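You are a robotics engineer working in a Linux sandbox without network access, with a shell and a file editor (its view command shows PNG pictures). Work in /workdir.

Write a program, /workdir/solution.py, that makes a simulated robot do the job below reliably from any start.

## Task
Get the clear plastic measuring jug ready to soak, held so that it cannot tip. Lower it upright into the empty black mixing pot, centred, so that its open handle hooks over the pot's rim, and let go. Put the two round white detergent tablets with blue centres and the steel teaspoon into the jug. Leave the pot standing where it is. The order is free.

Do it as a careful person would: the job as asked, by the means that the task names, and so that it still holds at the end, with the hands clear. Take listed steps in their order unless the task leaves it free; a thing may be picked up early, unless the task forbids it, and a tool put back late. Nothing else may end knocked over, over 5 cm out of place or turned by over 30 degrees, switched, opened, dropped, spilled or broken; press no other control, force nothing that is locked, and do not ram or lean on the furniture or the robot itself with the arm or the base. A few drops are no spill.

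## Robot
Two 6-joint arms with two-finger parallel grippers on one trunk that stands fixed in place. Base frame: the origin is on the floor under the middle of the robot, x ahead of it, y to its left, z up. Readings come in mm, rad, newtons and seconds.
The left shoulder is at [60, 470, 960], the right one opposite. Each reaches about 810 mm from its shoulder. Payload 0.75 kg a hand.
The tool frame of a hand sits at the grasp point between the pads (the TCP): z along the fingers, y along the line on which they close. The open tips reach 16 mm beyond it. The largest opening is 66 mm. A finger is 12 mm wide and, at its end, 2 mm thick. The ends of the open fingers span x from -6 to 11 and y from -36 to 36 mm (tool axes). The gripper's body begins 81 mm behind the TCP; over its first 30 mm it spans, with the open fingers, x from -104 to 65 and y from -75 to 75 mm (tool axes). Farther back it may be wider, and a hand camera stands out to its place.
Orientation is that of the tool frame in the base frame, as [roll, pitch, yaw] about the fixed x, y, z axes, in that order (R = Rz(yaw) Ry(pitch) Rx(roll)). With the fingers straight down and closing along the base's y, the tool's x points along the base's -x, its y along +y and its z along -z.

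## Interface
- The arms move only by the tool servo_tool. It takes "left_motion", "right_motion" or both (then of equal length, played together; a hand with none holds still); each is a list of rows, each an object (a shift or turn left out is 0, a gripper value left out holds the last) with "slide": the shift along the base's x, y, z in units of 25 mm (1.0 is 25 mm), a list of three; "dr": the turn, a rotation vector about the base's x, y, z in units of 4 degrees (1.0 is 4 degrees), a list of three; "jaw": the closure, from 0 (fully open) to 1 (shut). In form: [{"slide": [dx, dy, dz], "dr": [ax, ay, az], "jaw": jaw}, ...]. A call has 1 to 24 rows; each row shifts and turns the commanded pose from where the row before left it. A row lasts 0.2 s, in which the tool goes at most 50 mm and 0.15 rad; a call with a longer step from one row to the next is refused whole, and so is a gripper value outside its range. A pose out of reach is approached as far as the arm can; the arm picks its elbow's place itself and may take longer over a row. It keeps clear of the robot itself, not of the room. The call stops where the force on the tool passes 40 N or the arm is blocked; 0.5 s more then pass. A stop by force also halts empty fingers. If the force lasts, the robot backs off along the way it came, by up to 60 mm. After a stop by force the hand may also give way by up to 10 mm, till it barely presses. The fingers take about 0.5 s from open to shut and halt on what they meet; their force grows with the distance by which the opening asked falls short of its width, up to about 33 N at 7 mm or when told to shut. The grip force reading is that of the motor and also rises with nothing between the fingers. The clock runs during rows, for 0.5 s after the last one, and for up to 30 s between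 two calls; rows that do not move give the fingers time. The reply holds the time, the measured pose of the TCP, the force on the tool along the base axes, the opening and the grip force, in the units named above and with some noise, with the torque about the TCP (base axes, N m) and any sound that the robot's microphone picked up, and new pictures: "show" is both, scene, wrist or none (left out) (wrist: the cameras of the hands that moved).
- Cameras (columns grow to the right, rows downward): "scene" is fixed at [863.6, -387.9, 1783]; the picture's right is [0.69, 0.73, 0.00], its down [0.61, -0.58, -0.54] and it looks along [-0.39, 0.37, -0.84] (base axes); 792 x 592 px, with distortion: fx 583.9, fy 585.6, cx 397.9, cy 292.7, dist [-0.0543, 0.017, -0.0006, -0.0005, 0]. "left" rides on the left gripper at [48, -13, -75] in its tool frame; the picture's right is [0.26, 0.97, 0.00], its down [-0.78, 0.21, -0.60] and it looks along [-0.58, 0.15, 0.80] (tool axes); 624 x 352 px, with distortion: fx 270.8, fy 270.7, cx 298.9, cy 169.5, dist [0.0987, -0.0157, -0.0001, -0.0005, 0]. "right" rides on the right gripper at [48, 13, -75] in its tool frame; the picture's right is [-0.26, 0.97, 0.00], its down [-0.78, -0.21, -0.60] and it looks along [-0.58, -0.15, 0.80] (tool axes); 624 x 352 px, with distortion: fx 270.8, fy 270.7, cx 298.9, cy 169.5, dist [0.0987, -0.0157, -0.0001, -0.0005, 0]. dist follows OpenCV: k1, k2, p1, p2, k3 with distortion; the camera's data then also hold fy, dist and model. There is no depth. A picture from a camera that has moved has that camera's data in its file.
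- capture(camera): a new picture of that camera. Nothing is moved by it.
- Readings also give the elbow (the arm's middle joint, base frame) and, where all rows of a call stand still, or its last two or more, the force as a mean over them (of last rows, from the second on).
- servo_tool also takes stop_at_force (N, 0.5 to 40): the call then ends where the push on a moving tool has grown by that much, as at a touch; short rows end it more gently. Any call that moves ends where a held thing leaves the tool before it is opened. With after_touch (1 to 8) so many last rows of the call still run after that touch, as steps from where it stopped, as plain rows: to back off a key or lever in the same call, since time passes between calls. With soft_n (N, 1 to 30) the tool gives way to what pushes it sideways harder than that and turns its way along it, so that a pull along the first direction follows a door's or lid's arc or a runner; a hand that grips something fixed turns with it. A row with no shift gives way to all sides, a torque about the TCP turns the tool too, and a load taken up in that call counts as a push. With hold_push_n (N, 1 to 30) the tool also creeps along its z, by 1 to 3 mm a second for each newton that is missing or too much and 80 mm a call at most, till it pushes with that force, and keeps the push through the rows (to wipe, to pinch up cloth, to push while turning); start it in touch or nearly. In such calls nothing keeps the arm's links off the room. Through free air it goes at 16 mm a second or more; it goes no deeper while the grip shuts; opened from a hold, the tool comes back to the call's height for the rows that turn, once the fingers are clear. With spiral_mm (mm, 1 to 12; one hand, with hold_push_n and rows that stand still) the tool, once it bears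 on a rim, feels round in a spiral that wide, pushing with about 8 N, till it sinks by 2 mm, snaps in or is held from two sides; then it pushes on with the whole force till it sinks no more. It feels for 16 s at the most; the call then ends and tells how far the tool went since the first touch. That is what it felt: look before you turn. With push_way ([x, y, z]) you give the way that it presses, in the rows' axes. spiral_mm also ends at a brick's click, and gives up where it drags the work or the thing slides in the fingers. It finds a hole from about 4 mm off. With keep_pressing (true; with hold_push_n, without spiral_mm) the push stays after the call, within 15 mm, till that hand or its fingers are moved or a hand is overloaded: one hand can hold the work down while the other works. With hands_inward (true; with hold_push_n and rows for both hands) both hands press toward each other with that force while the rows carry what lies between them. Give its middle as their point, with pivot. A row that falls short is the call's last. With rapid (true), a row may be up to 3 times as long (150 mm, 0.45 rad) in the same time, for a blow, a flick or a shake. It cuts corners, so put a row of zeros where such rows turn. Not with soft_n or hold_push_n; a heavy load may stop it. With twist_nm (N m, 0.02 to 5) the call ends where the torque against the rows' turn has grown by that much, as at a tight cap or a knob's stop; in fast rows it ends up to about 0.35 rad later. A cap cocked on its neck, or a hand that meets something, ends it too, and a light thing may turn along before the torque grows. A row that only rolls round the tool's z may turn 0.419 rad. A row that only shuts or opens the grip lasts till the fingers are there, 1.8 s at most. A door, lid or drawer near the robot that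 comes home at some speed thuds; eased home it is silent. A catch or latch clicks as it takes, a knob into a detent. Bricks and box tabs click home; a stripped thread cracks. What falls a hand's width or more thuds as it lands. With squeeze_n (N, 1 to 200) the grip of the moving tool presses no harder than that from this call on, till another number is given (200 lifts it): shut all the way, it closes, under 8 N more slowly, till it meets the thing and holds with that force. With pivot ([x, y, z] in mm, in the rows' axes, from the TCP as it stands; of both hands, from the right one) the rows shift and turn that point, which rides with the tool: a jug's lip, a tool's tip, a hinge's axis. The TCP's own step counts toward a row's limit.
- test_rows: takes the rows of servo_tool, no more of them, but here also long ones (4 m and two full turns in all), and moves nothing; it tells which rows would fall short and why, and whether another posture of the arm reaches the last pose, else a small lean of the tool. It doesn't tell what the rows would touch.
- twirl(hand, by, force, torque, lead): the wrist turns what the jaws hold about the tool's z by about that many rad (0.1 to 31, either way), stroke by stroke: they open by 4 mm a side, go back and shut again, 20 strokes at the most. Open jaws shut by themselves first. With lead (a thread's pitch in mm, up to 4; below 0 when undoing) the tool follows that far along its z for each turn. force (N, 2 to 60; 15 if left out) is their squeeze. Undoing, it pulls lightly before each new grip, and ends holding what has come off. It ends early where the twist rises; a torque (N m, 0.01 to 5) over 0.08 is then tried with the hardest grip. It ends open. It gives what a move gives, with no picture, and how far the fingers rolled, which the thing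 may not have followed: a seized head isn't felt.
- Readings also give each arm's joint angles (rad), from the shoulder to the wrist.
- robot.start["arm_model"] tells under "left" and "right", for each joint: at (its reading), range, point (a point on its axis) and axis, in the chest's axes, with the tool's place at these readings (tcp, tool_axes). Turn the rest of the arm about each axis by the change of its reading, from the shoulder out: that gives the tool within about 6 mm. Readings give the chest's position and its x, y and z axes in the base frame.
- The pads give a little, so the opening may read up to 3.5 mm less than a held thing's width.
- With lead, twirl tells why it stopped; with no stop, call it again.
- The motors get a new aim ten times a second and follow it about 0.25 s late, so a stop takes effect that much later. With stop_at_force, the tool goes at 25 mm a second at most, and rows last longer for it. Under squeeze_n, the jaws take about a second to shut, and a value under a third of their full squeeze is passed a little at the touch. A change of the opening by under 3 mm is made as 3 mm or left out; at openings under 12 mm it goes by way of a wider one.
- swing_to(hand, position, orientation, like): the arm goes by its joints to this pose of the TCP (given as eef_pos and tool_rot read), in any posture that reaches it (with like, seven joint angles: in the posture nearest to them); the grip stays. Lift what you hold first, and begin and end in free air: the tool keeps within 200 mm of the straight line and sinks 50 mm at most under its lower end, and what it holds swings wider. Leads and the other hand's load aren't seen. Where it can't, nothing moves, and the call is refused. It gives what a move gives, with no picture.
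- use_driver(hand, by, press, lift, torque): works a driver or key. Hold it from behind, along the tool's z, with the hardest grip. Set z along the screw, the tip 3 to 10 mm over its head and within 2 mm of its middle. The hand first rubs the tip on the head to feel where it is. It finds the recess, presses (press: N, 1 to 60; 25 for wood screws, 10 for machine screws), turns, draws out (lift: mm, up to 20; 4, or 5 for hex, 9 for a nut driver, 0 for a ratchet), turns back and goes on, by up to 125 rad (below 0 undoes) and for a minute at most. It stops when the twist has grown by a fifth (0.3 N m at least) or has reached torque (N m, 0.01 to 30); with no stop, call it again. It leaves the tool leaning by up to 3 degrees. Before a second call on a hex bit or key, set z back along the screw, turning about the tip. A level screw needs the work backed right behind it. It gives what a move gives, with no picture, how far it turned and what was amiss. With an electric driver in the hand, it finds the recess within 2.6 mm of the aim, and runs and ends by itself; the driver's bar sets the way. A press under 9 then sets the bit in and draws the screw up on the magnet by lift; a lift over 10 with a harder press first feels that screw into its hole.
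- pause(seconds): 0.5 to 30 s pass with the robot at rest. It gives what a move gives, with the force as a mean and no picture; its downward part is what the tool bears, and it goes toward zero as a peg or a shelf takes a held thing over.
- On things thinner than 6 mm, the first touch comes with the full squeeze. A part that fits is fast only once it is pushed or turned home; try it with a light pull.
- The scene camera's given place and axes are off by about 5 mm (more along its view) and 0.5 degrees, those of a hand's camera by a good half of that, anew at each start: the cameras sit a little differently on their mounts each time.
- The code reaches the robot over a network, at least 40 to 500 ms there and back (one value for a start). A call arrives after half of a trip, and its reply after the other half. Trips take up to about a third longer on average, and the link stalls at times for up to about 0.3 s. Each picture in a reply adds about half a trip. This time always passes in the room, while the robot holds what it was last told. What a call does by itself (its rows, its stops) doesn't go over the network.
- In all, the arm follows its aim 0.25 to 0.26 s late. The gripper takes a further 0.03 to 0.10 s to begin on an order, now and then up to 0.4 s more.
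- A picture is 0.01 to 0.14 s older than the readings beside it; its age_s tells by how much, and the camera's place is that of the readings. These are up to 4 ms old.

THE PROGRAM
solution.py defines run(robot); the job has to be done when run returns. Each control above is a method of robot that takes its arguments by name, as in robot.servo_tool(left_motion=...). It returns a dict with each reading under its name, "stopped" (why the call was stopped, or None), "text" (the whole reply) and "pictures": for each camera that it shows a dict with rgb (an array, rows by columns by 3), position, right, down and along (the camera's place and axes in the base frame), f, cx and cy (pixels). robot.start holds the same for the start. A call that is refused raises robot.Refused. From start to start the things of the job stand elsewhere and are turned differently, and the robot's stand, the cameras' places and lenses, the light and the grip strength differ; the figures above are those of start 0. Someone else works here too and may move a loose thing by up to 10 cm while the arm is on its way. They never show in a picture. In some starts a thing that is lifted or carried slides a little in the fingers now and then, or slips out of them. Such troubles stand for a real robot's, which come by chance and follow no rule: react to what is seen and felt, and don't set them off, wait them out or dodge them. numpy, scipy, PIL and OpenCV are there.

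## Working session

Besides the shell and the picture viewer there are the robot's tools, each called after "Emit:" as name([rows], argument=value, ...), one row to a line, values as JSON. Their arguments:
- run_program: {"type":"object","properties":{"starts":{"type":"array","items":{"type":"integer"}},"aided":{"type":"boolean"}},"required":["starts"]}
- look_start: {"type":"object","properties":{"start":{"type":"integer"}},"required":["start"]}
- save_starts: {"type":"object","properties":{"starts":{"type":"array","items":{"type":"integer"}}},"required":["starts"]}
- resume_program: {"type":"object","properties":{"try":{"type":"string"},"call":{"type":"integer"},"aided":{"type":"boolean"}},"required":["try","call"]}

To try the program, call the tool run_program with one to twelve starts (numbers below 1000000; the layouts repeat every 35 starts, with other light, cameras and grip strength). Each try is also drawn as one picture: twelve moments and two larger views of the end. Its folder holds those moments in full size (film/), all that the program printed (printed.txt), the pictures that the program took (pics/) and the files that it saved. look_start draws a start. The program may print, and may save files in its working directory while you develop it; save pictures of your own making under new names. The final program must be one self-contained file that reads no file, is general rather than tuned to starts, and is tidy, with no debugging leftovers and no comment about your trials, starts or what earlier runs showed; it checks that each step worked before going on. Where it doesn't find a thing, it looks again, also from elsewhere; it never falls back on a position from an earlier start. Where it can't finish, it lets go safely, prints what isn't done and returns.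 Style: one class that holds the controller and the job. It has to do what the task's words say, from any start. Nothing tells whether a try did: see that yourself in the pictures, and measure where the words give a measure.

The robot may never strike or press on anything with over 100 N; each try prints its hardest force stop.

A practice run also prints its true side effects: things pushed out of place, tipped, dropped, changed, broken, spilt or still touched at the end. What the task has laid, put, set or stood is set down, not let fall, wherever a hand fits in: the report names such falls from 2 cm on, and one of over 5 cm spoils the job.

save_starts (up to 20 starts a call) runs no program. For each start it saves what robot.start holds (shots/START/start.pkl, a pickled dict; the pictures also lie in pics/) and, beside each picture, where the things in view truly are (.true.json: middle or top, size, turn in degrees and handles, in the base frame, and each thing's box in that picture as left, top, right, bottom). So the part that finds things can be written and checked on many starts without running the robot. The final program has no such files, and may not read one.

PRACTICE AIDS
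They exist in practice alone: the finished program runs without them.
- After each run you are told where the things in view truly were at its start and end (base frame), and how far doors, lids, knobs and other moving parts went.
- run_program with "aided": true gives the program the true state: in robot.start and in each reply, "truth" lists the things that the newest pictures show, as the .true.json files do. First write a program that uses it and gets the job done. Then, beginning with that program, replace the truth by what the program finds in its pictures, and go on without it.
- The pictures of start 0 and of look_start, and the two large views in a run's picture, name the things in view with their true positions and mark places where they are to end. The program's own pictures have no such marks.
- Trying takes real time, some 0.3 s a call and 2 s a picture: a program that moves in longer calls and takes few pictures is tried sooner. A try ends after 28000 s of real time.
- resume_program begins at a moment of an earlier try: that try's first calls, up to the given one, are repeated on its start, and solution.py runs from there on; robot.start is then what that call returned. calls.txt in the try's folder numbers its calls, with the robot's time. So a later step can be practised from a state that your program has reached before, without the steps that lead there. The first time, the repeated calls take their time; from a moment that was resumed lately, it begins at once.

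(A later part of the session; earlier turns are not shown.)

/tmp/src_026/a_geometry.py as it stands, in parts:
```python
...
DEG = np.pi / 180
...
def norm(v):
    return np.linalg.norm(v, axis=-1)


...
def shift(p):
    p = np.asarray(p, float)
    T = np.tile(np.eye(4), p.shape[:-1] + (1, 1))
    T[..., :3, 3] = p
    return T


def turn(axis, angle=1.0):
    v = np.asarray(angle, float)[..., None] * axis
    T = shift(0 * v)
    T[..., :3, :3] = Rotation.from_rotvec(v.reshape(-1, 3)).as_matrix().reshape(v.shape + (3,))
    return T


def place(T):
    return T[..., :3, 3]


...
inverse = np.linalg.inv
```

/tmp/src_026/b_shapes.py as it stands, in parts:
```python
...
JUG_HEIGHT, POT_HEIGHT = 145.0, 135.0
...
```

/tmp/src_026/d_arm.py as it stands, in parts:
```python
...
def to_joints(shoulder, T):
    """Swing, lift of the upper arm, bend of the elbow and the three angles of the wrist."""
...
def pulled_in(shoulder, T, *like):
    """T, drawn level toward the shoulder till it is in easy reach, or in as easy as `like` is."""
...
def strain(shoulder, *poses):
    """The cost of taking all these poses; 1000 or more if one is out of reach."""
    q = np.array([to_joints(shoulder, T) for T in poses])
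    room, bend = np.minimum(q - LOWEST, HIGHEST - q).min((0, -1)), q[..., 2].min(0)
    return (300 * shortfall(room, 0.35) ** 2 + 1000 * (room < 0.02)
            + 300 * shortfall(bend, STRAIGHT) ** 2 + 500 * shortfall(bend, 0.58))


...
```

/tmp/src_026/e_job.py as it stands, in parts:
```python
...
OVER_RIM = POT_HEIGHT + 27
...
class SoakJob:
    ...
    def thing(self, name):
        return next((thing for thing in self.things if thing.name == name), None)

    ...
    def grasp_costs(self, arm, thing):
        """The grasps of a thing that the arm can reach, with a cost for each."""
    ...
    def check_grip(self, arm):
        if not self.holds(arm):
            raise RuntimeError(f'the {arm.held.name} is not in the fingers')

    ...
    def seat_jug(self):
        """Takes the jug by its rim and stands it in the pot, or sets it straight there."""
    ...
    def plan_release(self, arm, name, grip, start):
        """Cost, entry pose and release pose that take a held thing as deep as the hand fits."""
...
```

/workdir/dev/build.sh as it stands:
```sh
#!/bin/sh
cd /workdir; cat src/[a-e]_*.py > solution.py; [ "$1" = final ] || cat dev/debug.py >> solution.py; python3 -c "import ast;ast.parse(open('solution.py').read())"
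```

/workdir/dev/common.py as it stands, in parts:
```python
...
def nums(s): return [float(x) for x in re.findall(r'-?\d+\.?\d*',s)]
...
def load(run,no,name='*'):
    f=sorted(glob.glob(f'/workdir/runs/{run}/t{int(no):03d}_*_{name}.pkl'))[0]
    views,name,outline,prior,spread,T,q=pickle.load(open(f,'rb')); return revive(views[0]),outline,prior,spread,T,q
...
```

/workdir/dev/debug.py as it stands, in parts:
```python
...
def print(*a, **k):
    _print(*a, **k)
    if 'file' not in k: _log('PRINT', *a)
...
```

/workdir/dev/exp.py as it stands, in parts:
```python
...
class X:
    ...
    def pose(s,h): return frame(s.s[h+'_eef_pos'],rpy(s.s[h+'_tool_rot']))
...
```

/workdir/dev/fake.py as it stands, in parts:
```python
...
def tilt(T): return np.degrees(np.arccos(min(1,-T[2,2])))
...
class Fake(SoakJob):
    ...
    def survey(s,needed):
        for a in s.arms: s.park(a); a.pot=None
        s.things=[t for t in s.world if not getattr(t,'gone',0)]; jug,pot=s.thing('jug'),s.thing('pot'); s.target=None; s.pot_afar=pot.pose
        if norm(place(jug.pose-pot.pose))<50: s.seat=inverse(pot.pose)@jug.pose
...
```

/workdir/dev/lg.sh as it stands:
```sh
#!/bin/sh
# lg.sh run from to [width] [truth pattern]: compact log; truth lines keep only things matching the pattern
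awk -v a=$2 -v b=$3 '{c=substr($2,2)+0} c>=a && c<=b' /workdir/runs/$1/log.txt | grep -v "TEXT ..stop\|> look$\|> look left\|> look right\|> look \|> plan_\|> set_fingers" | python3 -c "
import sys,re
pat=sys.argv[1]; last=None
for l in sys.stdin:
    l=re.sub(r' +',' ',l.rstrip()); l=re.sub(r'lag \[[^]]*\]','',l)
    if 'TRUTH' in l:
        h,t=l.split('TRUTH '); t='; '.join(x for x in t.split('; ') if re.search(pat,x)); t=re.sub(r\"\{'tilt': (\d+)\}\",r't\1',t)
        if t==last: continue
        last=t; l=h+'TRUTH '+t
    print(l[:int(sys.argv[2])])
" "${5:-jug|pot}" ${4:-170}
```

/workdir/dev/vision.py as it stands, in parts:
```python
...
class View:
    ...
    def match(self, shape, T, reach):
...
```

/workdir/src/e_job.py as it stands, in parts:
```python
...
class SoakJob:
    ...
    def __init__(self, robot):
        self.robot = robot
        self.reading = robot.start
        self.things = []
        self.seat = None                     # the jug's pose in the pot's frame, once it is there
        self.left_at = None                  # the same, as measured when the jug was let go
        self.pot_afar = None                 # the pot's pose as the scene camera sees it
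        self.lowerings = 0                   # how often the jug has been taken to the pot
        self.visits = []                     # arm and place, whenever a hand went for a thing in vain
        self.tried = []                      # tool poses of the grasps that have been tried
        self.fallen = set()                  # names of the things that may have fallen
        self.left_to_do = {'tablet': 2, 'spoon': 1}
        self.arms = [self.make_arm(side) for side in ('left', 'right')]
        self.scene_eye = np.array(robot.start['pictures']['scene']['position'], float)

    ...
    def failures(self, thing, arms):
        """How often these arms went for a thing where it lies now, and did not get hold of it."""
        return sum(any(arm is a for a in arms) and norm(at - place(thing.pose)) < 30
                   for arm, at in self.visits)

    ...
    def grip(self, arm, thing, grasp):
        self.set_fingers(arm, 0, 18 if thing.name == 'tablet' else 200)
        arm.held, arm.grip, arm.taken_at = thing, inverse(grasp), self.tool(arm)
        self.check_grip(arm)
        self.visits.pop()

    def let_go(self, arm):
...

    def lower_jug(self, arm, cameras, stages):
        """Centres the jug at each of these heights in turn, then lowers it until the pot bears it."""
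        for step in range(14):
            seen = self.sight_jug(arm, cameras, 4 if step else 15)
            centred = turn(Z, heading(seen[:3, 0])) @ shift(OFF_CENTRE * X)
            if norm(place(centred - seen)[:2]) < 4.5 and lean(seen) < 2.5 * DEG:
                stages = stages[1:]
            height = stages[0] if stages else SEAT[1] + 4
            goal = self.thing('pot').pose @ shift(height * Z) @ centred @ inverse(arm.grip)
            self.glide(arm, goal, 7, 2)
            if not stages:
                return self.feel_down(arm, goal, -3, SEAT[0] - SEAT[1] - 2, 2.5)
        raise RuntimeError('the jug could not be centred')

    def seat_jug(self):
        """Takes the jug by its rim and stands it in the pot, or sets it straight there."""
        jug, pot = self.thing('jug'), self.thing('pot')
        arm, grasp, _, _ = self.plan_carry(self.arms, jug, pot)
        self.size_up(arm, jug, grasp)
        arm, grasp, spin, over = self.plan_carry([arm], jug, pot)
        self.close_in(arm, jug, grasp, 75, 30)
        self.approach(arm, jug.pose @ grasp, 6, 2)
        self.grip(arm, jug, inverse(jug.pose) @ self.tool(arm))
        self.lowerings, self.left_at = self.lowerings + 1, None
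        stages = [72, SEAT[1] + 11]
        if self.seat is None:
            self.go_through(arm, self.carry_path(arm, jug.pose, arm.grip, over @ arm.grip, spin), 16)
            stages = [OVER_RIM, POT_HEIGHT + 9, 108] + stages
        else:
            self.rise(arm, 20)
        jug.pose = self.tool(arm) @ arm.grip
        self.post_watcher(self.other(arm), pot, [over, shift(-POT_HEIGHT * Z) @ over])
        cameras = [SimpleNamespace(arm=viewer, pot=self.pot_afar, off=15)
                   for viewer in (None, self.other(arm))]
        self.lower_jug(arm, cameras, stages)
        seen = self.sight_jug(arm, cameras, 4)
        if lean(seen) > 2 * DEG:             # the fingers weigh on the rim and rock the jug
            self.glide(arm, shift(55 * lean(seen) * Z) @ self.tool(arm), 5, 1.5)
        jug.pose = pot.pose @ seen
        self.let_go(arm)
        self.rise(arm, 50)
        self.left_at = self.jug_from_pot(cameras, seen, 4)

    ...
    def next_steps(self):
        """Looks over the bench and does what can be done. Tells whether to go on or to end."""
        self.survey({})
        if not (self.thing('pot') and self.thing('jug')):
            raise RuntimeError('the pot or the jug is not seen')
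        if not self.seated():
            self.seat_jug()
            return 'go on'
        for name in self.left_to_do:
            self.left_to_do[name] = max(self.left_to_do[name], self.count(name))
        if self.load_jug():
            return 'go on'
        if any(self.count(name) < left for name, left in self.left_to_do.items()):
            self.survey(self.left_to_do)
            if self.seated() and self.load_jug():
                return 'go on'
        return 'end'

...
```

```bash
cd /workdir && cat > /tmp/e2.py <<'EOF'
import sys; sys.path.insert(0,'dev'); from ed import *
sub(J,"""        self.check_grip(arm)
        self.visits.pop()
""","""        self.check_grip(arm)
""")
sub(J,"# arm and place, whenever a hand went for a thing in vain","# arm and place, whenever a hand went for a thing")
sub(J,"How often these arms went for a thing where it lies now, and did not get hold of it.","How often these arms have gone for a thing where it still lies.")
sub(J,"""            goal = self.thing('pot').pose @ shift(height * Z) @ centred @ inverse(arm.grip)
""","""            goal = self.easiest_turn(arm, shift(height * Z) @ centred)
""")
sub(J,"""    def lower_jug(self, arm, cameras, stages):""",'''    def easiest_turn(self, arm, in_pot):
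        """The tool pose for this pose of the jug, turned about the pot if that is hard to reach."""
        spins = np.arange(-24, 25, 4) * DEG
        poses = self.thing('pot').pose @ turn(Z, spins) @ in_pot @ inverse(arm.grip)
        return poses[np.argmin(strain(arm.shoulder, poses) + 150 * np.abs(spins)
                               + 8 * norm(place(pulled_in(arm.shoulder, poses) - poses)))]

    def lower_jug(self, arm, cameras, stages):''')
sub(J,"stages = [OVER_RIM, POT_HEIGHT + 9, 108] + stages","stages = [POT_HEIGHT + 20, POT_HEIGHT + 9, 108] + stages")
sub(J,"""        self.survey({})
        if not (self.thing('pot') and self.thing('jug')):
            raise RuntimeError('the pot or the jug is not seen')
""","""        for _ in range(2):
            self.survey({})
            if self.thing('pot') and self.thing('jug'):
                break
        else:
            return 'end'
""")
EOF
python3 /tmp/e2.py && sh dev/build.sh && (python3 dev/fake.py 4 8 > /tmp/a.txt & python3 dev/fake.py 31 35 > /tmp/b.txt; wait); cat /tmp/a.txt /tmp/b.txt
```

```text
 4 | jug l t36 | tab r t30 low126 | tab r t42 low131 | spo r t41 c12 low72  
 5 | jug r t54 | tab r t3 low107 | tab r t33 low107 | spo r t45 c39 low56  !things 7 go_through/seat_jug/jug 
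 6 | jug l t36 | tab r t15 low122 | tab r t42 low131 | spo r t38 c15 low72  
 7 | jug l t51 | tab r t18 low116 | tab r t45 low114 | spo r t40 c3 low68  
31 | jug l t45 | tab r t33 low110 | tab r t39 low114 | spo r t30 c3 low67  
32 | jug r t54 | tab r t12 low106 | tab r t33 low103 | spo r t35 c3 low59  
33 | jug l t54 | tab r t33 low120 | tab r t42 low126 | spo r t35 c3 low68  
34 | jug l t36 | tab r t3 low112 | tab r t48 low119 | spo r t39 c18 low61  
```

Emit:
run_program(starts=[110,121,122,123,124,125,126,127,128,137,145,151])

```text
start 110: the program ran to its end; ended at 934 s after 382 calls; force stops 0; side effects: none; picture: runs/028_start110/film.png
truly, at the start (base frame, mm): measuring jug middle [524.0, 85.0, 932.0], turned 51.0 degrees; mixing pot middle [416.0, -116.0, 927.0], turned 48.0 degrees; detergent tablet middle [643.0, -163.0, 868.0], turned 45.0 degrees; detergent tablet middle [514.0, -238.0, 868.0], turned 103.0 degrees; teaspoon middle [731.0, -242.0, 867.0], turned -91.0 degrees
truly, at the end (base frame, mm): measuring jug middle [687.0, 115.0, 934.0], turned 87.0 degrees; mixing pot middle [415.0, -118.0, 927.0], turned 49.0 degrees; detergent tablet middle [643.0, -163.0, 868.0], turned 45.0 degrees; detergent tablet middle [514.0, -238.0, 868.0], turned 103.0 degrees; teaspoon middle [731.0, -242.0, 867.0], turned -91.0 degrees
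truly, parts that move: front right carcass screw slides from -1 (shut) to 23 (open) mm: 0 at the start, 0 to 0 on the way, 0 at the end; back right carcass screw slides from -1 (shut) to 23 (open) mm: 0 at the start, 0 to 0 on the way, 0 at the end
Trouble: the jug is not where it was
Trouble: stopped in row 8 (left hand): the held thing left the tool; the commanded pose is now the measured one
Trouble: stopped in row 8 (left hand): the held thing left the tool; the commanded pose is now the measured one
Trouble: a pose is out of reach
Trouble: a pose is out of reach
Trouble: a pose is out of reach
Trouble: a pose is out of reach
Trouble: a pose is out of reach
Trouble: stopped in row 6 (left hand): the held thing left the tool; the commanded pose is now the measured one
Trouble: a pose is out of reach
Trouble: stopped in row 7 (left hand): the held thing left the tool; the commanded pose is now the measured one
Trouble: stopped in row 10 (left hand): the held thing left the tool; the commanded pose is now the measured one
Trouble: a pose is out of reach
Trouble: a pose is out of reach
Not done: the jug is not seen standing upright in the pot; 2 tablet(s) still on the bench; 1 spoon(s) still on the bench

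start 121: the program ran to its end; ended at 443 s after 232 calls; force stops 0; side effects: none; picture: runs/028_start121/film.png
truly, at the start (base frame, mm): measuring jug middle [571.0, 129.0, 932.0], turned -60.0 degrees; mixing pot middle [323.0, 62.0, 927.0], turned -31.0 degrees; detergent tablet middle [608.0, -57.0, 868.0], turned 45.0 degrees; detergent tablet middle [486.0, -115.0, 868.0], turned 82.0 degrees; teaspoon middle [646.0, -165.0, 867.0], turned 102.0 degrees; vice handle middle [497.0, -507.0, 777.0], turned to 0.0 degrees (shut 0.0, open 4900.0); vice jaw middle [582.0, -422.0, 813.0], slid to -2.0 (shut -2.0, open 55.0)
truly, at the end (base frame, mm): measuring jug middle [331.0, 47.0, 962.0], turned -74.0 degrees; mixing pot middle [328.0, 65.0, 927.0], turned -32.0 degrees; detergent tablet middle [304.0, 42.0, 903.0], turned -131.0 degrees; detergent tablet middle [345.0, 50.0, 900.0], turned 82.0 degrees; teaspoon middle [319.0, 62.0, 945.0], turned 43.0 degrees; vice handle middle [497.0, -507.0, 777.0], turned to 0.0 degrees (shut 0.0, open 4900.0)
truly, parts that move: vice handle turns from 0 (shut) to 4900 (open) degrees: 0 at the start, 0 to 0 on the way, 0 at the end; vice jaw slides from -2 (shut) to 55 (open) mm: -2 at the start, -2 to -2 on the way, -2 at the end; front right carcass screw slides from -1 (shut) to 23 (open) mm: 0 at the start, 0 to 0 on the way, 0 at the end; back right carcass screw slides from -1 (shut) to 23 (open) mm: 0 at the start, 0 to 0 on the way, 0 at the end; sealant gun rod slides from -1 (shut) to 70 (open) mm: -0 at the start, -0 to -0 on the way, -0 at the end; sealant gun trigger slides from 0 (shut) to 20 (open) mm: -0 at the start, -0 to -0 on the way, -0 at the end
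Trouble: stopped in row 7 (left hand): the held thing left the tool; the commanded pose is now the measured one
Trouble: stopped in row 8 (right hand): the held thing left the tool; the commanded pose is now the measured one
Trouble: stopped in row 6 (left hand): the held thing left the tool; the commanded pose is now the measured one
Trouble: stopped in row 6 (right hand): the held thing left the tool; the commanded pose is now the measured one
Done: the jug stands in the pot, with both tablets and the teaspoon in it.

start 122: the program ran to its end; ended at 286 s after 145 calls; force stops 0; side effects: none; picture: runs/028_start122/film.png
truly, at the start (base frame, mm): measuring jug middle [512.0, 212.0, 932.0], turned -117.0 degrees; mixing pot middle [387.0, 0.0, 927.0], turned -126.0 degrees; detergent tablet middle [643.0, -92.0, 868.0], turned 45.0 degrees; detergent tablet middle [513.0, -72.0, 868.0], turned 137.0 degrees; teaspoon middle [701.0, -254.0, 867.0], turned 58.0 degrees
truly, at the end (base frame, mm): measuring jug middle [379.0, -18.0, 963.0], turned -117.0 degrees; mixing pot middle [388.0, -1.0, 927.0], turned -127.0 degrees; detergent tablet middle [367.0, -7.0, 902.0], turned -130.0 degrees; teaspoon middle [422.0, 12.0, 964.0], turned 172.0 degrees
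truly, parts that move: front right carcass screw slides from -1 (shut) to 23 (open) mm: 0 at the start, 0 to 0 on the way, 0 at the end; back right carcass screw slides from -1 (shut) to 23 (open) mm: 0 at the start, 0 to 0 on the way, 0 at the end; vice jaw slides from -2 (shut) to 55 (open) mm: -2 at the start, -2 to -2 on the way, -2 at the end; sealant gun rod slides from -1 (shut) to 70 (open) mm: -0 at the start, -0 to -0 on the way, -0 at the end; vice handle turns from 0 (shut) to 4900 (open) degrees: 0 at the start, 0 to 0 on the way, 0 at the end
Done: the jug stands in the pot, with both tablets and the teaspoon in it.

start 123: the program ran to its end; ended at 297 s after 144 calls; force stops 0; side effects: none; picture: runs/028_start123/film.png
truly, at the start (base frame, mm): measuring jug middle [541.0, 74.0, 932.0], turned 21.0 degrees; mixing pot middle [403.0, -85.0, 927.0], turned -121.0 degrees; detergent tablet middle [643.0, -233.0, 868.0], turned 45.0 degrees; detergent tablet middle [607.0, -370.0, 868.0], turned -57.0 degrees; teaspoon middle [707.0, -284.0, 867.0], turned -123.0 degrees
truly, at the end (base frame, mm): measuring jug middle [425.0, -88.0, 962.0], turned -2.0 degrees; mixing pot middle [408.0, -86.0, 927.0], turned -121.0 degrees; detergent tablet middle [424.0, -89.0, 913.0], turned 146.0 degrees; detergent tablet middle [388.0, -75.0, 901.0], turned -73.0 degrees; teaspoon middle [412.0, -88.0, 944.0], turned 45.0 degrees
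truly, parts that move: front right carcass screw slides from -1 (shut) to 23 (open) mm: 0 at the start, 0 to 0 on the way, 0 at the end; vice jaw slides from -2 (shut) to 55 (open) mm: -2 at the start, -2 to -2 on the way, -2 at the end; back right carcass screw slides from -1 (shut) to 23 (open) mm: 0 at the start, 0 to 0 on the way, 0 at the end; sealant gun rod slides from -1 (shut) to 70 (open) mm: -0 at the start, -0 to -0 on the way, -0 at the end; vice handle turns from 0 (shut) to 4900 (open) degrees: 0 at the start, 0 to 0 on the way, 0 at the end
Done: the jug stands in the pot, with both tablets and the teaspoon in it.

start 124: the program ran to its end; ended at 236 s after 147 calls; force stops 0; side effects: none; picture: runs/028_start124/film.png
truly, at the start (base frame, mm): measuring jug middle [566.0, 136.0, 932.0], turned -61.0 degrees; mixing pot middle [426.0, -36.0, 927.0], turned -132.0 degrees; detergent tablet middle [643.0, -92.0, 868.0], turned 45.0 degrees; detergent tablet middle [549.0, -85.0, 868.0], turned -150.0 degrees; teaspoon middle [626.0, -246.0, 867.0], turned -68.0 degrees
truly, at the end (base frame, mm): measuring jug middle [428.0, -59.0, 963.0], turned -93.0 degrees; mixing pot middle [428.0, -40.0, 927.0], turned -136.0 degrees; detergent tablet middle [436.0, -64.0, 903.0], turned -172.0 degrees; detergent tablet middle [397.0, -32.0, 913.0], turned -121.0 degrees; teaspoon middle [431.0, -44.0, 945.0], turned 21.0 degrees
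truly, parts that move: front right carcass screw slides from -1 (shut) to 23 (open) mm: 0 at the start, 0 to 0 on the way, 0 at the end; vice jaw slides from -2 (shut) to 55 (open) mm: -2 at the start, -2 to -2 on the way, -2 at the end; vice handle turns from 0 (shut) to 4900 (open) degrees: 0 at the start, 0 to 0 on the way, 0 at the end; sealant gun rod slides from -1 (shut) to 70 (open) mm: -0 at the start, -0 to -0 on the way, -0 at the end; back right carcass screw slides from -1 (shut) to 23 (open) mm: 0 at the start, 0 to 0 on the way, 0 at the end
Done: the jug stands in the pot, with both tablets and the teaspoon in it.

start 125: the program ran to its end; ended at 221 s after 138 calls; force stops 0; side effects: none; picture: runs/028_start125/film.png
truly, at the start (base frame, mm): measuring jug middle [610.0, 141.0, 932.0], turned -132.0 degrees; mixing pot middle [394.0, -6.0, 927.0], turned -63.0 degrees; detergent tablet middle [643.0, -92.0, 868.0], turned 45.0 degrees; detergent tablet middle [484.0, -110.0, 868.0], turned 65.0 degrees; teaspoon middle [586.0, -172.0, 867.0], turned 179.0 degrees
truly, at the end (base frame, mm): measuring jug middle [383.0, -19.0, 957.0], turned -135.0 degrees; mixing pot middle [395.0, -6.0, 927.0], turned -63.0 degrees; detergent tablet middle [399.0, 7.0, 897.0], turned 61.0 degrees; detergent tablet middle [384.0, -30.0, 896.0], turned 21.0 degrees; teaspoon middle [399.0, -5.0, 940.0], turned 106.0 degrees
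truly, parts that move: front right carcass screw slides from -1 (shut) to 23 (open) mm: 0 at the start, 0 to 0 on the way, 0 at the end; back right carcass screw slides from -1 (shut) to 23 (open) mm: 0 at the start, 0 to 0 on the way, 0 at the end; vice jaw slides from -2 (shut) to 55 (open) mm: -2 at the start, -2 to -2 on the way, -2 at the end; vice handle turns from 0 (shut) to 4900 (open) degrees: 0 at the start, 0 to 0 on the way, 0 at the end; sealant gun rod slides from -1 (shut) to 70 (open) mm: -0 at the start, -0 to -0 on the way, -0 at the end
Done: the jug stands in the pot, with both tablets and the teaspoon in it.

start 126: the program ran to its end; ended at 276 s after 161 calls; force stops 1, the hardest at 40 N; side effects: none; picture: runs/028_start126/film.png
truly, at the start (base frame, mm): measuring jug middle [599.0, 147.0, 932.0], turned 66.0 degrees; mixing pot middle [382.0, 16.0, 927.0], turned -133.0 degrees; detergent tablet middle [643.0, -92.0, 868.0], turned 45.0 degrees; detergent tablet middle [515.0, -93.0, 868.0], turned 149.0 degrees; teaspoon middle [713.0, -193.0, 867.0], turned 142.0 degrees
truly, at the end (base frame, mm): measuring jug middle [395.0, 29.0, 952.0], turned 48.0 degrees; mixing pot middle [383.0, 15.0, 927.0], turned -133.0 degrees; detergent tablet middle [385.0, 48.0, 903.0], turned 175.0 degrees; teaspoon middle [386.0, 20.0, 934.0], turned 94.0 degrees
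truly, parts that move: front right carcass screw slides from -1 (shut) to 23 (open) mm: 0 at the start, 0 to 0 on the way, 0 at the end; back right carcass screw slides from -1 (shut) to 23 (open) mm: 0 at the start, 0 to 0 on the way, 0 at the end; front left carcass screw slides from -1 (shut) to 23 (open) mm: 0 at the start, 0 to 0 on the way, 0 at the end; vice jaw slides from -2 (shut) to 55 (open) mm: -2 at the start, -2 to -2 on the way, -2 at the end; vice handle turns from 0 (shut) to 4900 (open) degrees: 0 at the start, 0 to 0 on the way, 0 at the end; sealant gun rod slides from -1 (shut) to 70 (open) mm: -0 at the start, -0 to -0 on the way, -0 at the end
Trouble: the jug is not where it was
Done: the jug stands in the pot, with both tablets and the teaspoon in it.

start 127: the program ran to its end; ended at 350 s after 178 calls; force stops 0; side effects: none; picture: runs/028_start127/film.png
truly, at the start (base frame, mm): measuring jug middle [518.0, 151.0, 932.0], turned -157.0 degrees; mixing pot middle [458.0, -64.0, 927.0], turned -130.0 degrees; detergent tablet middle [643.0, -163.0, 868.0], turned 45.0 degrees; detergent tablet middle [593.0, -114.0, 868.0], turned 36.0 degrees; teaspoon middle [727.0, -272.0, 867.0], turned -31.0 degrees
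truly, at the end (base frame, mm): measuring jug middle [450.0, -79.0, 952.0], turned -126.0 degrees; mixing pot middle [459.0, -64.0, 927.0], turned -128.0 degrees; detergent tablet middle [472.0, -78.0, 892.0], turned 83.0 degrees; detergent tablet middle [434.0, -60.0, 891.0], turned 148.0 degrees; teaspoon middle [471.0, -38.0, 961.0], turned -144.0 degrees
truly, parts that move: front right carcass screw slides from -1 (shut) to 23 (open) mm: 0 at the start, 0 to 0 on the way, 0 at the end; back right carcass screw slides from -1 (shut) to 23 (open) mm: 0 at the start, 0 to 0 on the way, 0 at the end; vice jaw slides from -2 (shut) to 55 (open) mm: -2 at the start, -2 to -2 on the way, -2 at the end; sealant gun rod slides from -1 (shut) to 70 (open) mm: -0 at the start, -0 to -0 on the way, -0 at the end; vice handle turns from 0 (shut) to 4900 (open) degrees: 0 at the start, 0 to 0 on the way, 0 at the end; sealant gun trigger slides from 0 (shut) to 20 (open) mm: -0 at the start, -0 to -0 on the way, -0 at the end
Trouble: the tablet is not where it was
Done: the jug stands in the pot, with both tablets and the teaspoon in it.

start 128: the program ran to its end; ended at 523 s after 256 calls; force stops 0; side effects: none; picture: runs/028_start128/film.png
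truly, at the start (base frame, mm): measuring jug middle [539.0, 141.0, 932.0], turned -68.0 degrees; mixing pot middle [440.0, -45.0, 927.0], turned -111.0 degrees; detergent tablet middle [643.0, -92.0, 868.0], turned 45.0 degrees; detergent tablet middle [585.0, -211.0, 868.0], turned 114.0 degrees; teaspoon middle [655.0, -240.0, 867.0], turned 53.0 degrees
truly, at the end (base frame, mm): measuring jug middle [443.0, -63.0, 952.0], turned -84.0 degrees; mixing pot middle [440.0, -45.0, 927.0], turned -111.0 degrees; detergent tablet middle [691.0, -35.0, 868.0], turned 46.0 degrees; teaspoon middle [447.0, -50.0, 935.0], turned -147.0 degrees
truly, parts that move: front right carcass screw slides from -1 (shut) to 23 (open) mm: 0 at the start, 0 to 0 on the way, 0 at the end; back right carcass screw slides from -1 (shut) to 23 (open) mm: 0 at the start, 0 to 0 on the way, 0 at the end; vice jaw slides from -2 (shut) to 55 (open) mm: -2 at the start, -2 to -2 on the way, -2 at the end; vice handle turns from 0 (shut) to 4900 (open) degrees: 0 at the start, 0 to 0 on the way, 0 at the end; sealant gun rod slides from -1 (shut) to 70 (open) mm: -0 at the start, -0 to -0 on the way, -0 at the end
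Trouble: the tablet is not where it was
Trouble: no hand can take the tablet to the jug
Trouble: stopped in row 6 (right hand): the held thing left the tool; the commanded pose is now the measured one
Trouble: no hand can take the tablet to the jug
Trouble: the spoon is not where it was
Trouble: no hand can take the tablet to the jug
Trouble: the spoon is not where it was
Trouble: no hand can take the tablet to the jug
Trouble: the spoon is not where it was
Trouble: no hand can take the tablet to the jug
Trouble: no hand can take the tablet to the jug
Trouble: the spoon is not where it was
Trouble: the spoon is not where it was
Not done: 1 tablet(s) still on the bench; 1 spoon(s) still on the bench

start 137: the program ran to its end; ended at 326 s after 168 calls; force stops 0; side effects: none; picture: runs/028_start137/film.png
truly, at the start (base frame, mm): measuring jug middle [482.0, 122.0, 932.0], turned 46.0 degrees; mixing pot middle [416.0, -98.0, 927.0], turned 22.0 degrees; detergent tablet middle [643.0, -163.0, 868.0], turned 45.0 degrees; detergent tablet middle [482.0, -223.0, 868.0], turned 113.0 degrees; teaspoon middle [612.0, -269.0, 867.0], turned 179.0 degrees
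truly, at the end (base frame, mm): measuring jug middle [433.0, -88.0, 962.0], turned 37.0 degrees; mixing pot middle [417.0, -98.0, 927.0], turned 22.0 degrees; detergent tablet middle [410.0, -75.0, 901.0], turned 32.0 degrees; detergent tablet middle [436.0, -107.0, 902.0], turned 108.0 degrees; teaspoon middle [423.0, -95.0, 943.0], turned 62.0 degrees
truly, parts that move: front right carcass screw slides from -1 (shut) to 23 (open) mm: 0 at the start, 0 to 0 on the way, 0 at the end; back right carcass screw slides from -1 (shut) to 23 (open) mm: 0 at the start, 0 to 0 on the way, 0 at the end; vice jaw slides from -2 (shut) to 55 (open) mm: -2 at the start, -2 to -2 on the way, -2 at the end; vice handle turns from 0 (shut) to 4900 (open) degrees: 0 at the start, 0 to 0 on the way, 0 at the end; sealant gun rod slides from -1 (shut) to 70 (open) mm: -0 at the start, -0 to -0 on the way, -0 at the end
Trouble: the spoon is not where it was
Trouble: stopped in row 6 (right hand): the held thing left the tool; the commanded pose is now the measured one
Done: the jug stands in the pot, with both tablets and the teaspoon in it.

start 145: the program ran to its end; ended at 169 s after 85 calls; force stops 0; side effects: water jug tipped; picture: runs/028_start145/film.png
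truly, at the start (base frame, mm): measuring jug middle [524.0, 85.0, 932.0], turned 51.0 degrees; mixing pot middle [416.0, -116.0, 927.0], turned 49.0 degrees; detergent tablet middle [643.0, -163.0, 868.0], turned 45.0 degrees; detergent tablet middle [514.0, -238.0, 868.0], turned 103.0 degrees; teaspoon middle [731.0, -242.0, 867.0], turned -90.0 degrees
truly, at the end (base frame, mm): measuring jug middle [532.0, 68.0, 908.0], turned 9.0 degrees; mixing pot middle [416.0, -116.0, 927.0], turned 49.0 degrees; detergent tablet middle [643.0, -163.0, 868.0], turned 45.0 degrees; detergent tablet middle [514.0, -238.0, 868.0], turned 103.0 degrees; teaspoon middle [731.0, -242.0, 867.0], turned -90.0 degrees
truly, parts that move: front right carcass screw slides from -1 (shut) to 23 (open) mm: 0 at the start, 0 to 0 on the way, 0 at the end; back right carcass screw slides from -1 (shut) to 23 (open) mm: 0 at the start, 0 to 0 on the way, 0 at the end; vice jaw slides from -2 (shut) to 55 (open) mm: -2 at the start, -2 to -2 on the way, -2 at the end; vice handle turns from 0 (shut) to 4900 (open) degrees: 0 at the start, 0 to 0 on the way, 0 at the end
Trouble: stopped in row 8 (right hand): the held thing left the tool; the commanded pose is now the measured one
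Not done: the jug is not seen standing upright in the pot; 2 tablet(s) still on the bench; 1 spoon(s) still on the bench

start 151: the program ran to its end; ended at 265 s after 161 calls; force stops 0; side effects: none; picture: runs/028_start151/film.png
truly, at the start (base frame, mm): measuring jug middle [491.0, 92.0, 932.0], turned -156.0 degrees; mixing pot middle [424.0, -128.0, 927.0], turned 132.0 degrees; detergent tablet middle [643.0, -163.0, 868.0], turned 45.0 degrees; detergent tablet middle [489.0, -235.0, 868.0], turned 118.0 degrees; teaspoon middle [698.0, -238.0, 867.0], turned 71.0 degrees
truly, at the end (base frame, mm): measuring jug middle [418.0, -130.0, 952.0], turned -175.0 degrees; mixing pot middle [433.0, -126.0, 927.0], turned 131.0 degrees; detergent tablet middle [410.0, -127.0, 900.0], turned -98.0 degrees; teaspoon middle [444.0, -137.0, 936.0], turned -159.0 degrees
truly, parts that move: front right carcass screw slides from -1 (shut) to 23 (open) mm: 0 at the start, 0 to 0 on the way, 0 at the end; back right carcass screw slides from -1 (shut) to 23 (open) mm: 0 at the start, 0 to 0 on the way, 0 at the end; vice jaw slides from -2 (shut) to 55 (open) mm: -2 at the start, -2 to -2 on the way, -2 at the end; vice handle turns from 0 (shut) to 4900 (open) degrees: 0 at the start, 0 to 0 on the way, 0 at the end; sealant gun rod slides from -1 (shut) to 70 (open) mm: -0 at the start, -0 to -0 on the way, -0 at the end
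Done: the jug stands in the pot, with both tablets and the teaspoon in it.
```

```bash
cd /workdir && cp -r src /tmp/src_028; sh dev/lg.sh 028_start110 0 150 150 | grep "grip\|PRINT\|=> jug\|^ *[0-9.]* c[0-9]* jug \|glide\|size_up" | grep -v "12 2.5\|6 2$\|8 4$" | cut -c1-100 | head -44; echo; grep -A3 -B8 STOPPED runs/028_start126/log.txt | cut -c1-170 | grep -v track
```

```text
 3.8 c2 jug [517.7 100.6 858.5 | 0.0 0.0 49.6]
 3.8 c2 > size_up left jug [-40.6 39.4 138.1 | -173.0 -56.8 -143.8]
 7.4 c3 width 66.1 grip 0.0
 23.5 c8 PRINT Trouble: the jug is not where it was
 34.6 c12 jug [585.9 115.8 858.6 | 0.0 0.0 51.9]
 34.6 c12 > size_up left jug [-40.6 39.4 138.1 | -173.0 -56.8 -143.8]
 38.4 c13 width 66.1 grip 0.1
 62.0 c22 width 39.9 grip 0.1
 64.3 c23 > grip left jug [41.6 39.3 137.7 | 173.1 -56.9 -36.4]
 65.8 c24 width 8.4 grip 33.4
 68.7 c25 PRINT Trouble: stopped in row 8 (left hand): the held thing left the tool; the commanded p
 70.3 c26 width 14.8 grip 0.0
 80.3 c30 jug [598.5 153.0 858.2 | 0.0 0.0 60.3]
 80.3 c30 > size_up left jug [-26.4 50.1 138.1 | -173.0 -56.8 -161.8]
 85.5 c31 width 65.7 grip 0.0
 107.6 c39 width 39.5 grip 0.0
 110.1 c40 > grip left jug [37.1 44.4 137.8 | 172.7 -56.7 -29.9]
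 111.6 c41 width 8.4 grip 32.8
 114.6 c42 PRINT Trouble: stopped in row 8 (left hand): the held thing left the tool; the commanded 
 115.9 c43 width 14.8 grip 0.1
 125.7 c47 jug [589.2 198.5 858.5 | 0.0 0.0 61.2]
 125.7 c47 > size_up left jug [-31.5 47.0 138.1 | -173.0 -56.8 -155.8]
 130.5 c48 width 65.7 grip 0.1
 152.9 c56 width 39.9 grip 0.1
 155.4 c57 > grip left jug [35.7 42.9 137.5 | 173.0 -56.9 -30.5]
 156.9 c58 width 9.1 grip 33.0
 166.6 c61 width 66.1 grip 0.1
 171.5 c64 => jug in pot [24.1 0.6 142.6 | -2.5 -8.9 8.2]
 171.5 c64 > glide left [438.1 -63.8 1156.7 | 172.7 -49.5 -21.0] 7 2
 171.5 c64 PRINT Trouble: a pose is out of reach
 199.8 c75 width 18.2 grip 0.0
 209.4 c79 jug [628.6 213.4 859.3 | 0.0 0.0 85.2]
 209.4 c79 > size_up left jug [-21.1 52.5 138.1 | -173.0 -56.8 -167.8]
 214.4 c80 width 66.1 grip 0.1
 236.1 c88 width 39.9 grip 0.0
 239.5 c90 > grip left jug [40.1 39.4 138.5 | 172.7 -56.7 -35.9]
 241.0 c91 width 9.1 grip 33.3
 251.4 c94 width 66.1 grip 0.1
 256.3 c97 => jug in pot [8.7 16.5 141.8 | -3.7 -4.4 16.3]
 256.3 c97 > glide left [447.9 -77.5 1158.1 | 174.3 -52.8 -26.9] 7 2
 256.3 c97 PRINT Trouble: a pose is out of reach
 287.9 c110 width 20.5 grip 0.0
 296.1 c113 jug [639.9 222.9 860.1 | 0.0 0.0 86.2]
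 296.1 c113 > size_up left jug [-21.1 52.5 138.1 | -173.0 -56.8 -167.8]

 223.4 c121       at [0.4 0.6 2.8] [-0.  -0.4  0.2] lag [  1.9  -1.1 -14.4  -0.1   1.8  -0.4] F [ 5.2  6.2 13. ] w 65.3
 223.4 c121     > look right
 223.4 c122     > set_fingers right 26.0
 225.3 c123       width 26.0 grip 0.1
 225.3 c123   > glide right [710.6 -198.0 877.7 | 141.8 30.7 122.6] 5 2
 232.4 c130     at [-0.   1.3  3. ] [-0.1 -0.2  0.2] lag [  2.8  -7.6 -29.3  -0.4   2.7  -0.7] F [-5.9  2.9 19.9] w 25.5
 232.4 c130   > feel_down right [718.0 -198.0 871.0 | 141.8 30.7 122.6] 5 -10 6
 232.4 c131     STOPPED stopped in row 1 (right hand): the force on the tool passed its limit at 40 N (the readings are from after the stop); the commanded pose is now th
 238.8 c137     at [1.4 0.2 9.8] [-0.2 -0.8  0.1] lag [  3.4  -7.2 -31.2  -0.5   2.6  -0.8] F [-17.3  -9.2   4.8] w 25.8
 238.8 c137   > set_fingers right 13
 240.1 c138     width 12.9 grip 0.0
```

```bash
cd /workdir && grep "^ *[0-9.]* c[0-9]* *\(spoon\|tablet\) \|PRINT\|> grip\|track spoon\|track o[0-9]* " runs/028_start128/log.txt | grep -v "o106\|o138\|o146\|o52\|o1[0-9][0-9] " | sed 's/  */ /g' | cut -c1-120 | tail -42
```

```text
 242.2 c140 track spoon d140 q=0.75 [632.5 -262.1 854.1 | -0.3 -0.8 53.3] moved [-1.8 3.3 1.8] [ 0.1 -0.1 0.4]
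 245.6 c143 track spoon d143 q=0.75 [632.7 -260.4 851.7 | -0.3 -0.9 53.3] moved [ 0.2 1.7 -2.4] [ 0.1 -0.1 0. ]
 254.8 c151 > grip right spoon [-19.8 -0.0 13.9 | 180.0 -35.0 0.0]
 257.9 c154 track spoon d154 q=0.46 [616.8 -281.9 896.4 | -0.7 -2.1 56.0] moved [0.8 1. 0.9] [ 0.7 -0.9 1.7]
 267.4 c157 track spoon d157 q=0.58 [449.8 -47.5 1115.5 | 4.5 76.8 -141.0] moved [2.9 3.4 5.3] [ 3.8 -4.3 1.9]
 285.4 c166 PRINT Trouble: no hand can take the tablet to the jug
 289.8 c168 tablet [676.8 -37.5 859.8 | 0.0 0.0 -0.0]
 289.8 c168 spoon [623.7 -385.2 860.1 | 0.0 0.0 137.3]
 307.9 c175 track spoon d175 q=0.47 [660.7 -387.0 846.9 | 0.1 -0.2 134.3] moved [21.3 -2. -4.5] [ 0.1 0.2 -3. ]
 307.9 c175 track spoon d175 q=0.47 [660.8 -387.1 846.7 | 0.1 -0.2 134.3] moved [21.4 -2. -4.7] [ 0.1 0.2 -3. ]
 307.9 c175 PRINT Trouble: the spoon is not where it was
 316.4 c178 tablet [676.8 -37.5 859.8 | 0.0 0.0 -0.0]
 316.4 c178 spoon [623.7 -385.2 860.0 | 0.0 0.0 137.2]
 331.8 c184 PRINT Trouble: no hand can take the tablet to the jug
 342.5 c188 tablet [676.8 -37.5 859.8 | 0.0 0.0 -0.0]
 342.5 c188 spoon [624.2 -385.8 860.0 | 0.0 0.0 137.3]
 360.7 c195 track spoon d195 q=0.47 [660.7 -387.6 848.3 | 0.1 -0.2 134.6] moved [20.4 -1.7 -3.1] [ 0.1 0.2 -2.7]
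 360.7 c195 track spoon d195 q=0.47 [660.9 -387.5 847.5 | 0.1 -0.2 134.6] moved [20.5 -1.5 -3.9] [ 0.1 0.2 -2.7]
 360.7 c195 PRINT Trouble: the spoon is not where it was
 369.2 c198 tablet [676.8 -37.5 859.8 | 0.0 0.0 -0.0]
 369.2 c198 spoon [623.7 -385.3 860.1 | 0.0 0.0 137.3]
 384.4 c204 PRINT Trouble: no hand can take the tablet to the jug
 395.0 c208 tablet [676.8 -37.5 859.8 | 0.0 0.0 -0.0]
 395.0 c208 spoon [623.7 -385.2 860.1 | 0.0 0.0 137.3]
 413.3 c215 track spoon d215 q=0.46 [660.6 -387.3 848.1 | 0.0 -0.3 134.6] moved [20.9 -1.9 -3.2] [ 0.2 0.3 -2.7]
 413.3 c215 track spoon d215 q=0.45 [660.1 -389.2 854.4 | 0.1 -0.0 134.9] moved [20.4 -3.8 3.1] [-0. 0.1 -2.4]
 413.3 c215 PRINT Trouble: the spoon is not where it was
 421.9 c218 tablet [676.8 -37.5 859.8 | 0.0 0.0 -0.0]
 435.6 c224 PRINT Trouble: no hand can take the tablet to the jug
 443.7 c227 tablet [676.8 -37.5 859.8 | 0.0 0.0 -0.0]
 458.4 c233 PRINT Trouble: no hand can take the tablet to the jug
 469.3 c237 tablet [676.8 -37.5 859.8 | 0.0 0.0 -0.0]
 469.3 c237 spoon [623.7 -385.2 860.1 | 0.0 0.0 137.3]
 487.2 c244 track spoon d244 q=0.45 [660.7 -386.9 846.5 | 0.0 -0.2 134.3] moved [21.2 -1.8 -4.9] [ 0.1 0.1 -3. ]
 487.2 c244 track spoon d244 q=0.43 [650.4 -380.8 855.5 | -0.2 -0.8 135.4] moved [10.9 4.3 4.1] [ 0.7 0.5 -1.9]
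 487.2 c244 PRINT Trouble: the spoon is not where it was
 495.8 c247 tablet [676.8 -37.5 859.8 | 0.0 0.0 -0.0]
 495.8 c247 spoon [623.7 -385.2 860.1 | 0.0 0.0 137.3]
 514.2 c254 track spoon d254 q=0.45 [661.0 -386.5 845.1 | -0.0 -0.7 134.6] moved [21.3 -1.2 -6.5] [ 0.5 0.5 -2.7]
 514.2 c254 track spoon d254 q=0.45 [661.0 -386.7 845.6 | -0.0 -0.6 134.6] moved [21.3 -1.4 -6. ] [ 0.4 0.4 -2.7]
 514.2 c254 PRINT Trouble: the spoon is not where it was
 522.8 c256 PRINT Not done: 1 tablet(s) still on the bench; 1 spoon(s) still on the bench
```

```bash
cd /workdir && cat > dev/jugslips.py <<'EOF'
"""landing of the jug after real slips, relative to the pinch (radial, tangential along the fingers)"""
exec(open('/workdir/dev/common.py').read())
for f in sorted(glob.glob('/workdir/runs/0*_start*/log.txt')):
    if f.split('/')[-2][:3]<sys.argv[1]: continue
    L=open(f).read().split('\n')
    for i,l in enumerate(L):
        if 'STOPPED' in l and 'left the tool' in l:
            k=next(k for k in range(i,0,-1) if '> grip' in L[k])
            if ' jug ' not in L[k]: continue
            g=nums(L[k].split('jug')[1]); pat=r' *\S+ c\d+ +jug \['
            a=nums(next(x for x in L[i::-1] if re.match(pat,x)).split('jug')[1]); b=next((nums(x.split('jug')[1]) for x in L[i:] if re.match(pat,x)),None)
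            w=nums(next(x for x in L[k:] if 'width' in x).split('width')[1])[0]
            out=f"{f.split('/')[-2]} row {l.split('row ')[1][:2]} w{w} tilt {-g[4]:.0f} pinch {np.degrees(np.arctan2(g[1],g[0])):.0f}"
            if b:
                az=np.arctan2(g[1],g[0])+a[5]*DEG; d=np.array(b[:2])-a[:2]; r=np.array([np.cos(az),np.sin(az)]); fa=(g[5]+a[5])*DEG
                out+=f" radial {d@r:.0f} along {d@[np.cos(fa),np.sin(fa)]:.0f} yaw {b[5]-a[5]:.0f}"
            print(out, 'thud' if any('thud' in x for x in L[i:i+3]) else '')
EOF
python3 dev/jugslips.py 024; python3 - <<'EOF'
import pickle
s=pickle.load(open('/workdir/shots/0/start.pkl','rb')); print([[round(x,2) for x in r] for r in s['arm_model']['left']['range']])
EOF
```

```text
024_start90 row 24 w4.1 tilt 42 pinch -43 
024_start93 row 6  w7.6 tilt 57 pinch -105 radial 9 along -4 yaw -9 
026_start104 row 8  w4.1 tilt 36 pinch -118 thud
026_start109 row 7  w3.1 tilt 36 pinch 50 radial 75 along 19 yaw -6 
026_start111 row 8  w3.0 tilt 36 pinch 70 radial 98 along 12 yaw -15 
028_start110 row 8  w8.4 tilt 57 pinch 43 radial 36 along 22 yaw 8 
028_start110 row 8  w8.4 tilt 57 pinch 50 radial 46 along 15 yaw 1 
028_start110 row 6  w8.7 tilt 57 pinch 26 radial 18 along 5 yaw 14 
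028_start110 row 7  w6.5 tilt 57 pinch 135 radial 44 along 25 yaw 3 
028_start110 row 10 w7.2 tilt 57 pinch 136 radial 57 along -1 yaw -8 
028_start121 row 7  w2.7 tilt 36 pinch -136 radial 65 along 11 yaw -4 
028_start145 row 8  w5.0 tilt 54 pinch -129 
[[-3.05, 3.05], [-1.82, 1.22], [0.0, 0.0], [0.03, 3.11], [-3.05, 3.05], [-1.83, 2.2], [-3.05, 3.05]]
```

```bash
cd /workdir
grep -B12 -m1 "no hand can take" runs/028_start128/log.txt | cut -c1-130 | sed 's/  */ /g'; cat > /tmp/t.py <<'EOF'
import sys
exec(open('/workdir/dev/fake.py').read().split("if __name__")[0])
j=Fake(23); j.survey({}); j.seat_jug(); j.survey({})
th=[t for t in j.things if t.name=='tablet'][0]; j.things=[t for t in j.things if t is th or t.name in('jug','pot')]
for p in ([676.8,-37.5],[691,-35],[700,-25],[710,-15]):
    th.pose=shift(p+[860])
    for arm in j.arms:
        g,c=j.grasp_costs(arm,th)
        if not len(c): print(p,arm.side,'none'); continue
        i=c.argmin(); T=th.pose@g[i]
        print(p,arm.side,len(c),'D',int(norm(place(th.pose)-arm.shoulder)),'cost',int(c[i]),'tilt',int(tilt(g[i])),'q',np.round(to_joints(arm.shoulder,T),2).tolist(),'rel',j.plan_release(arm,'tablet',inverse(g[i]),T)[0])
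EOF
python3 /tmp/t.py
```

```text
 172.3 c98 > look right
 172.3 c99 track o146 d099 q=0.76 [444.1 -51.6 852.8 | -2.0 -1.0 0.0] moved [18. -4.6 -8.1] [-2. -1. 0.]
 172.3 c99 > pick_up right tablet [-4.5 -5.3 18.1 | -180.0 54.0 -130.0]
 172.3 c99 > size_up right tablet [-4.5 -5.3 18.1 | -180.0 54.0 -130.0]
 172.3 c99 > go_and_look right 220 [688.1 -42.6 869.6 | 180.0 54.0 -130.0] 
 172.3 c99 > set_fingers right 66
 174.2 c100 width 65.9 grip 0.1
 174.2 c100 > travel right [635.0 -113.0 944.3 | 119.4 -26.7 155.2]
 177.3 c101 at [-0.4 -0.8 -6.9] [0.1 0.9 0.1] lag [ 2.3 1. 6.1 0.9 -0.6 -0. ] F [-10.3 -3.7 3.1] w 65.9
 177.3 c101 > look right
 177.3 c102 track tablet d102 q=0.82 [682.1 -32.6 848.4 | -1.0 -0.3 0.0] moved [-10.5 4.7 -3.2] [-1. -0.3 0. ]
 177.3 c102 > plan_loading tablet
 177.3 c102 PRINT Trouble: no hand can take the tablet to the jug
[676.8, -37.5] left none
[676.8, -37.5] right 12 D 759 cost 245 tilt 53 q [0.54, 1.31, 0.41, 0.51, 0.57, -0.65] rel 123.71823563030163
[691, -35] left none
[691, -35] right 2 D 772 cost 2436 tilt 53 q [0.58, 1.34, 0.37, 0.2, 0.51, 2.89] rel 131.42239633650283
[700, -25] left none
[700, -25] right none
[710, -15] left none
[710, -15] right none
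```

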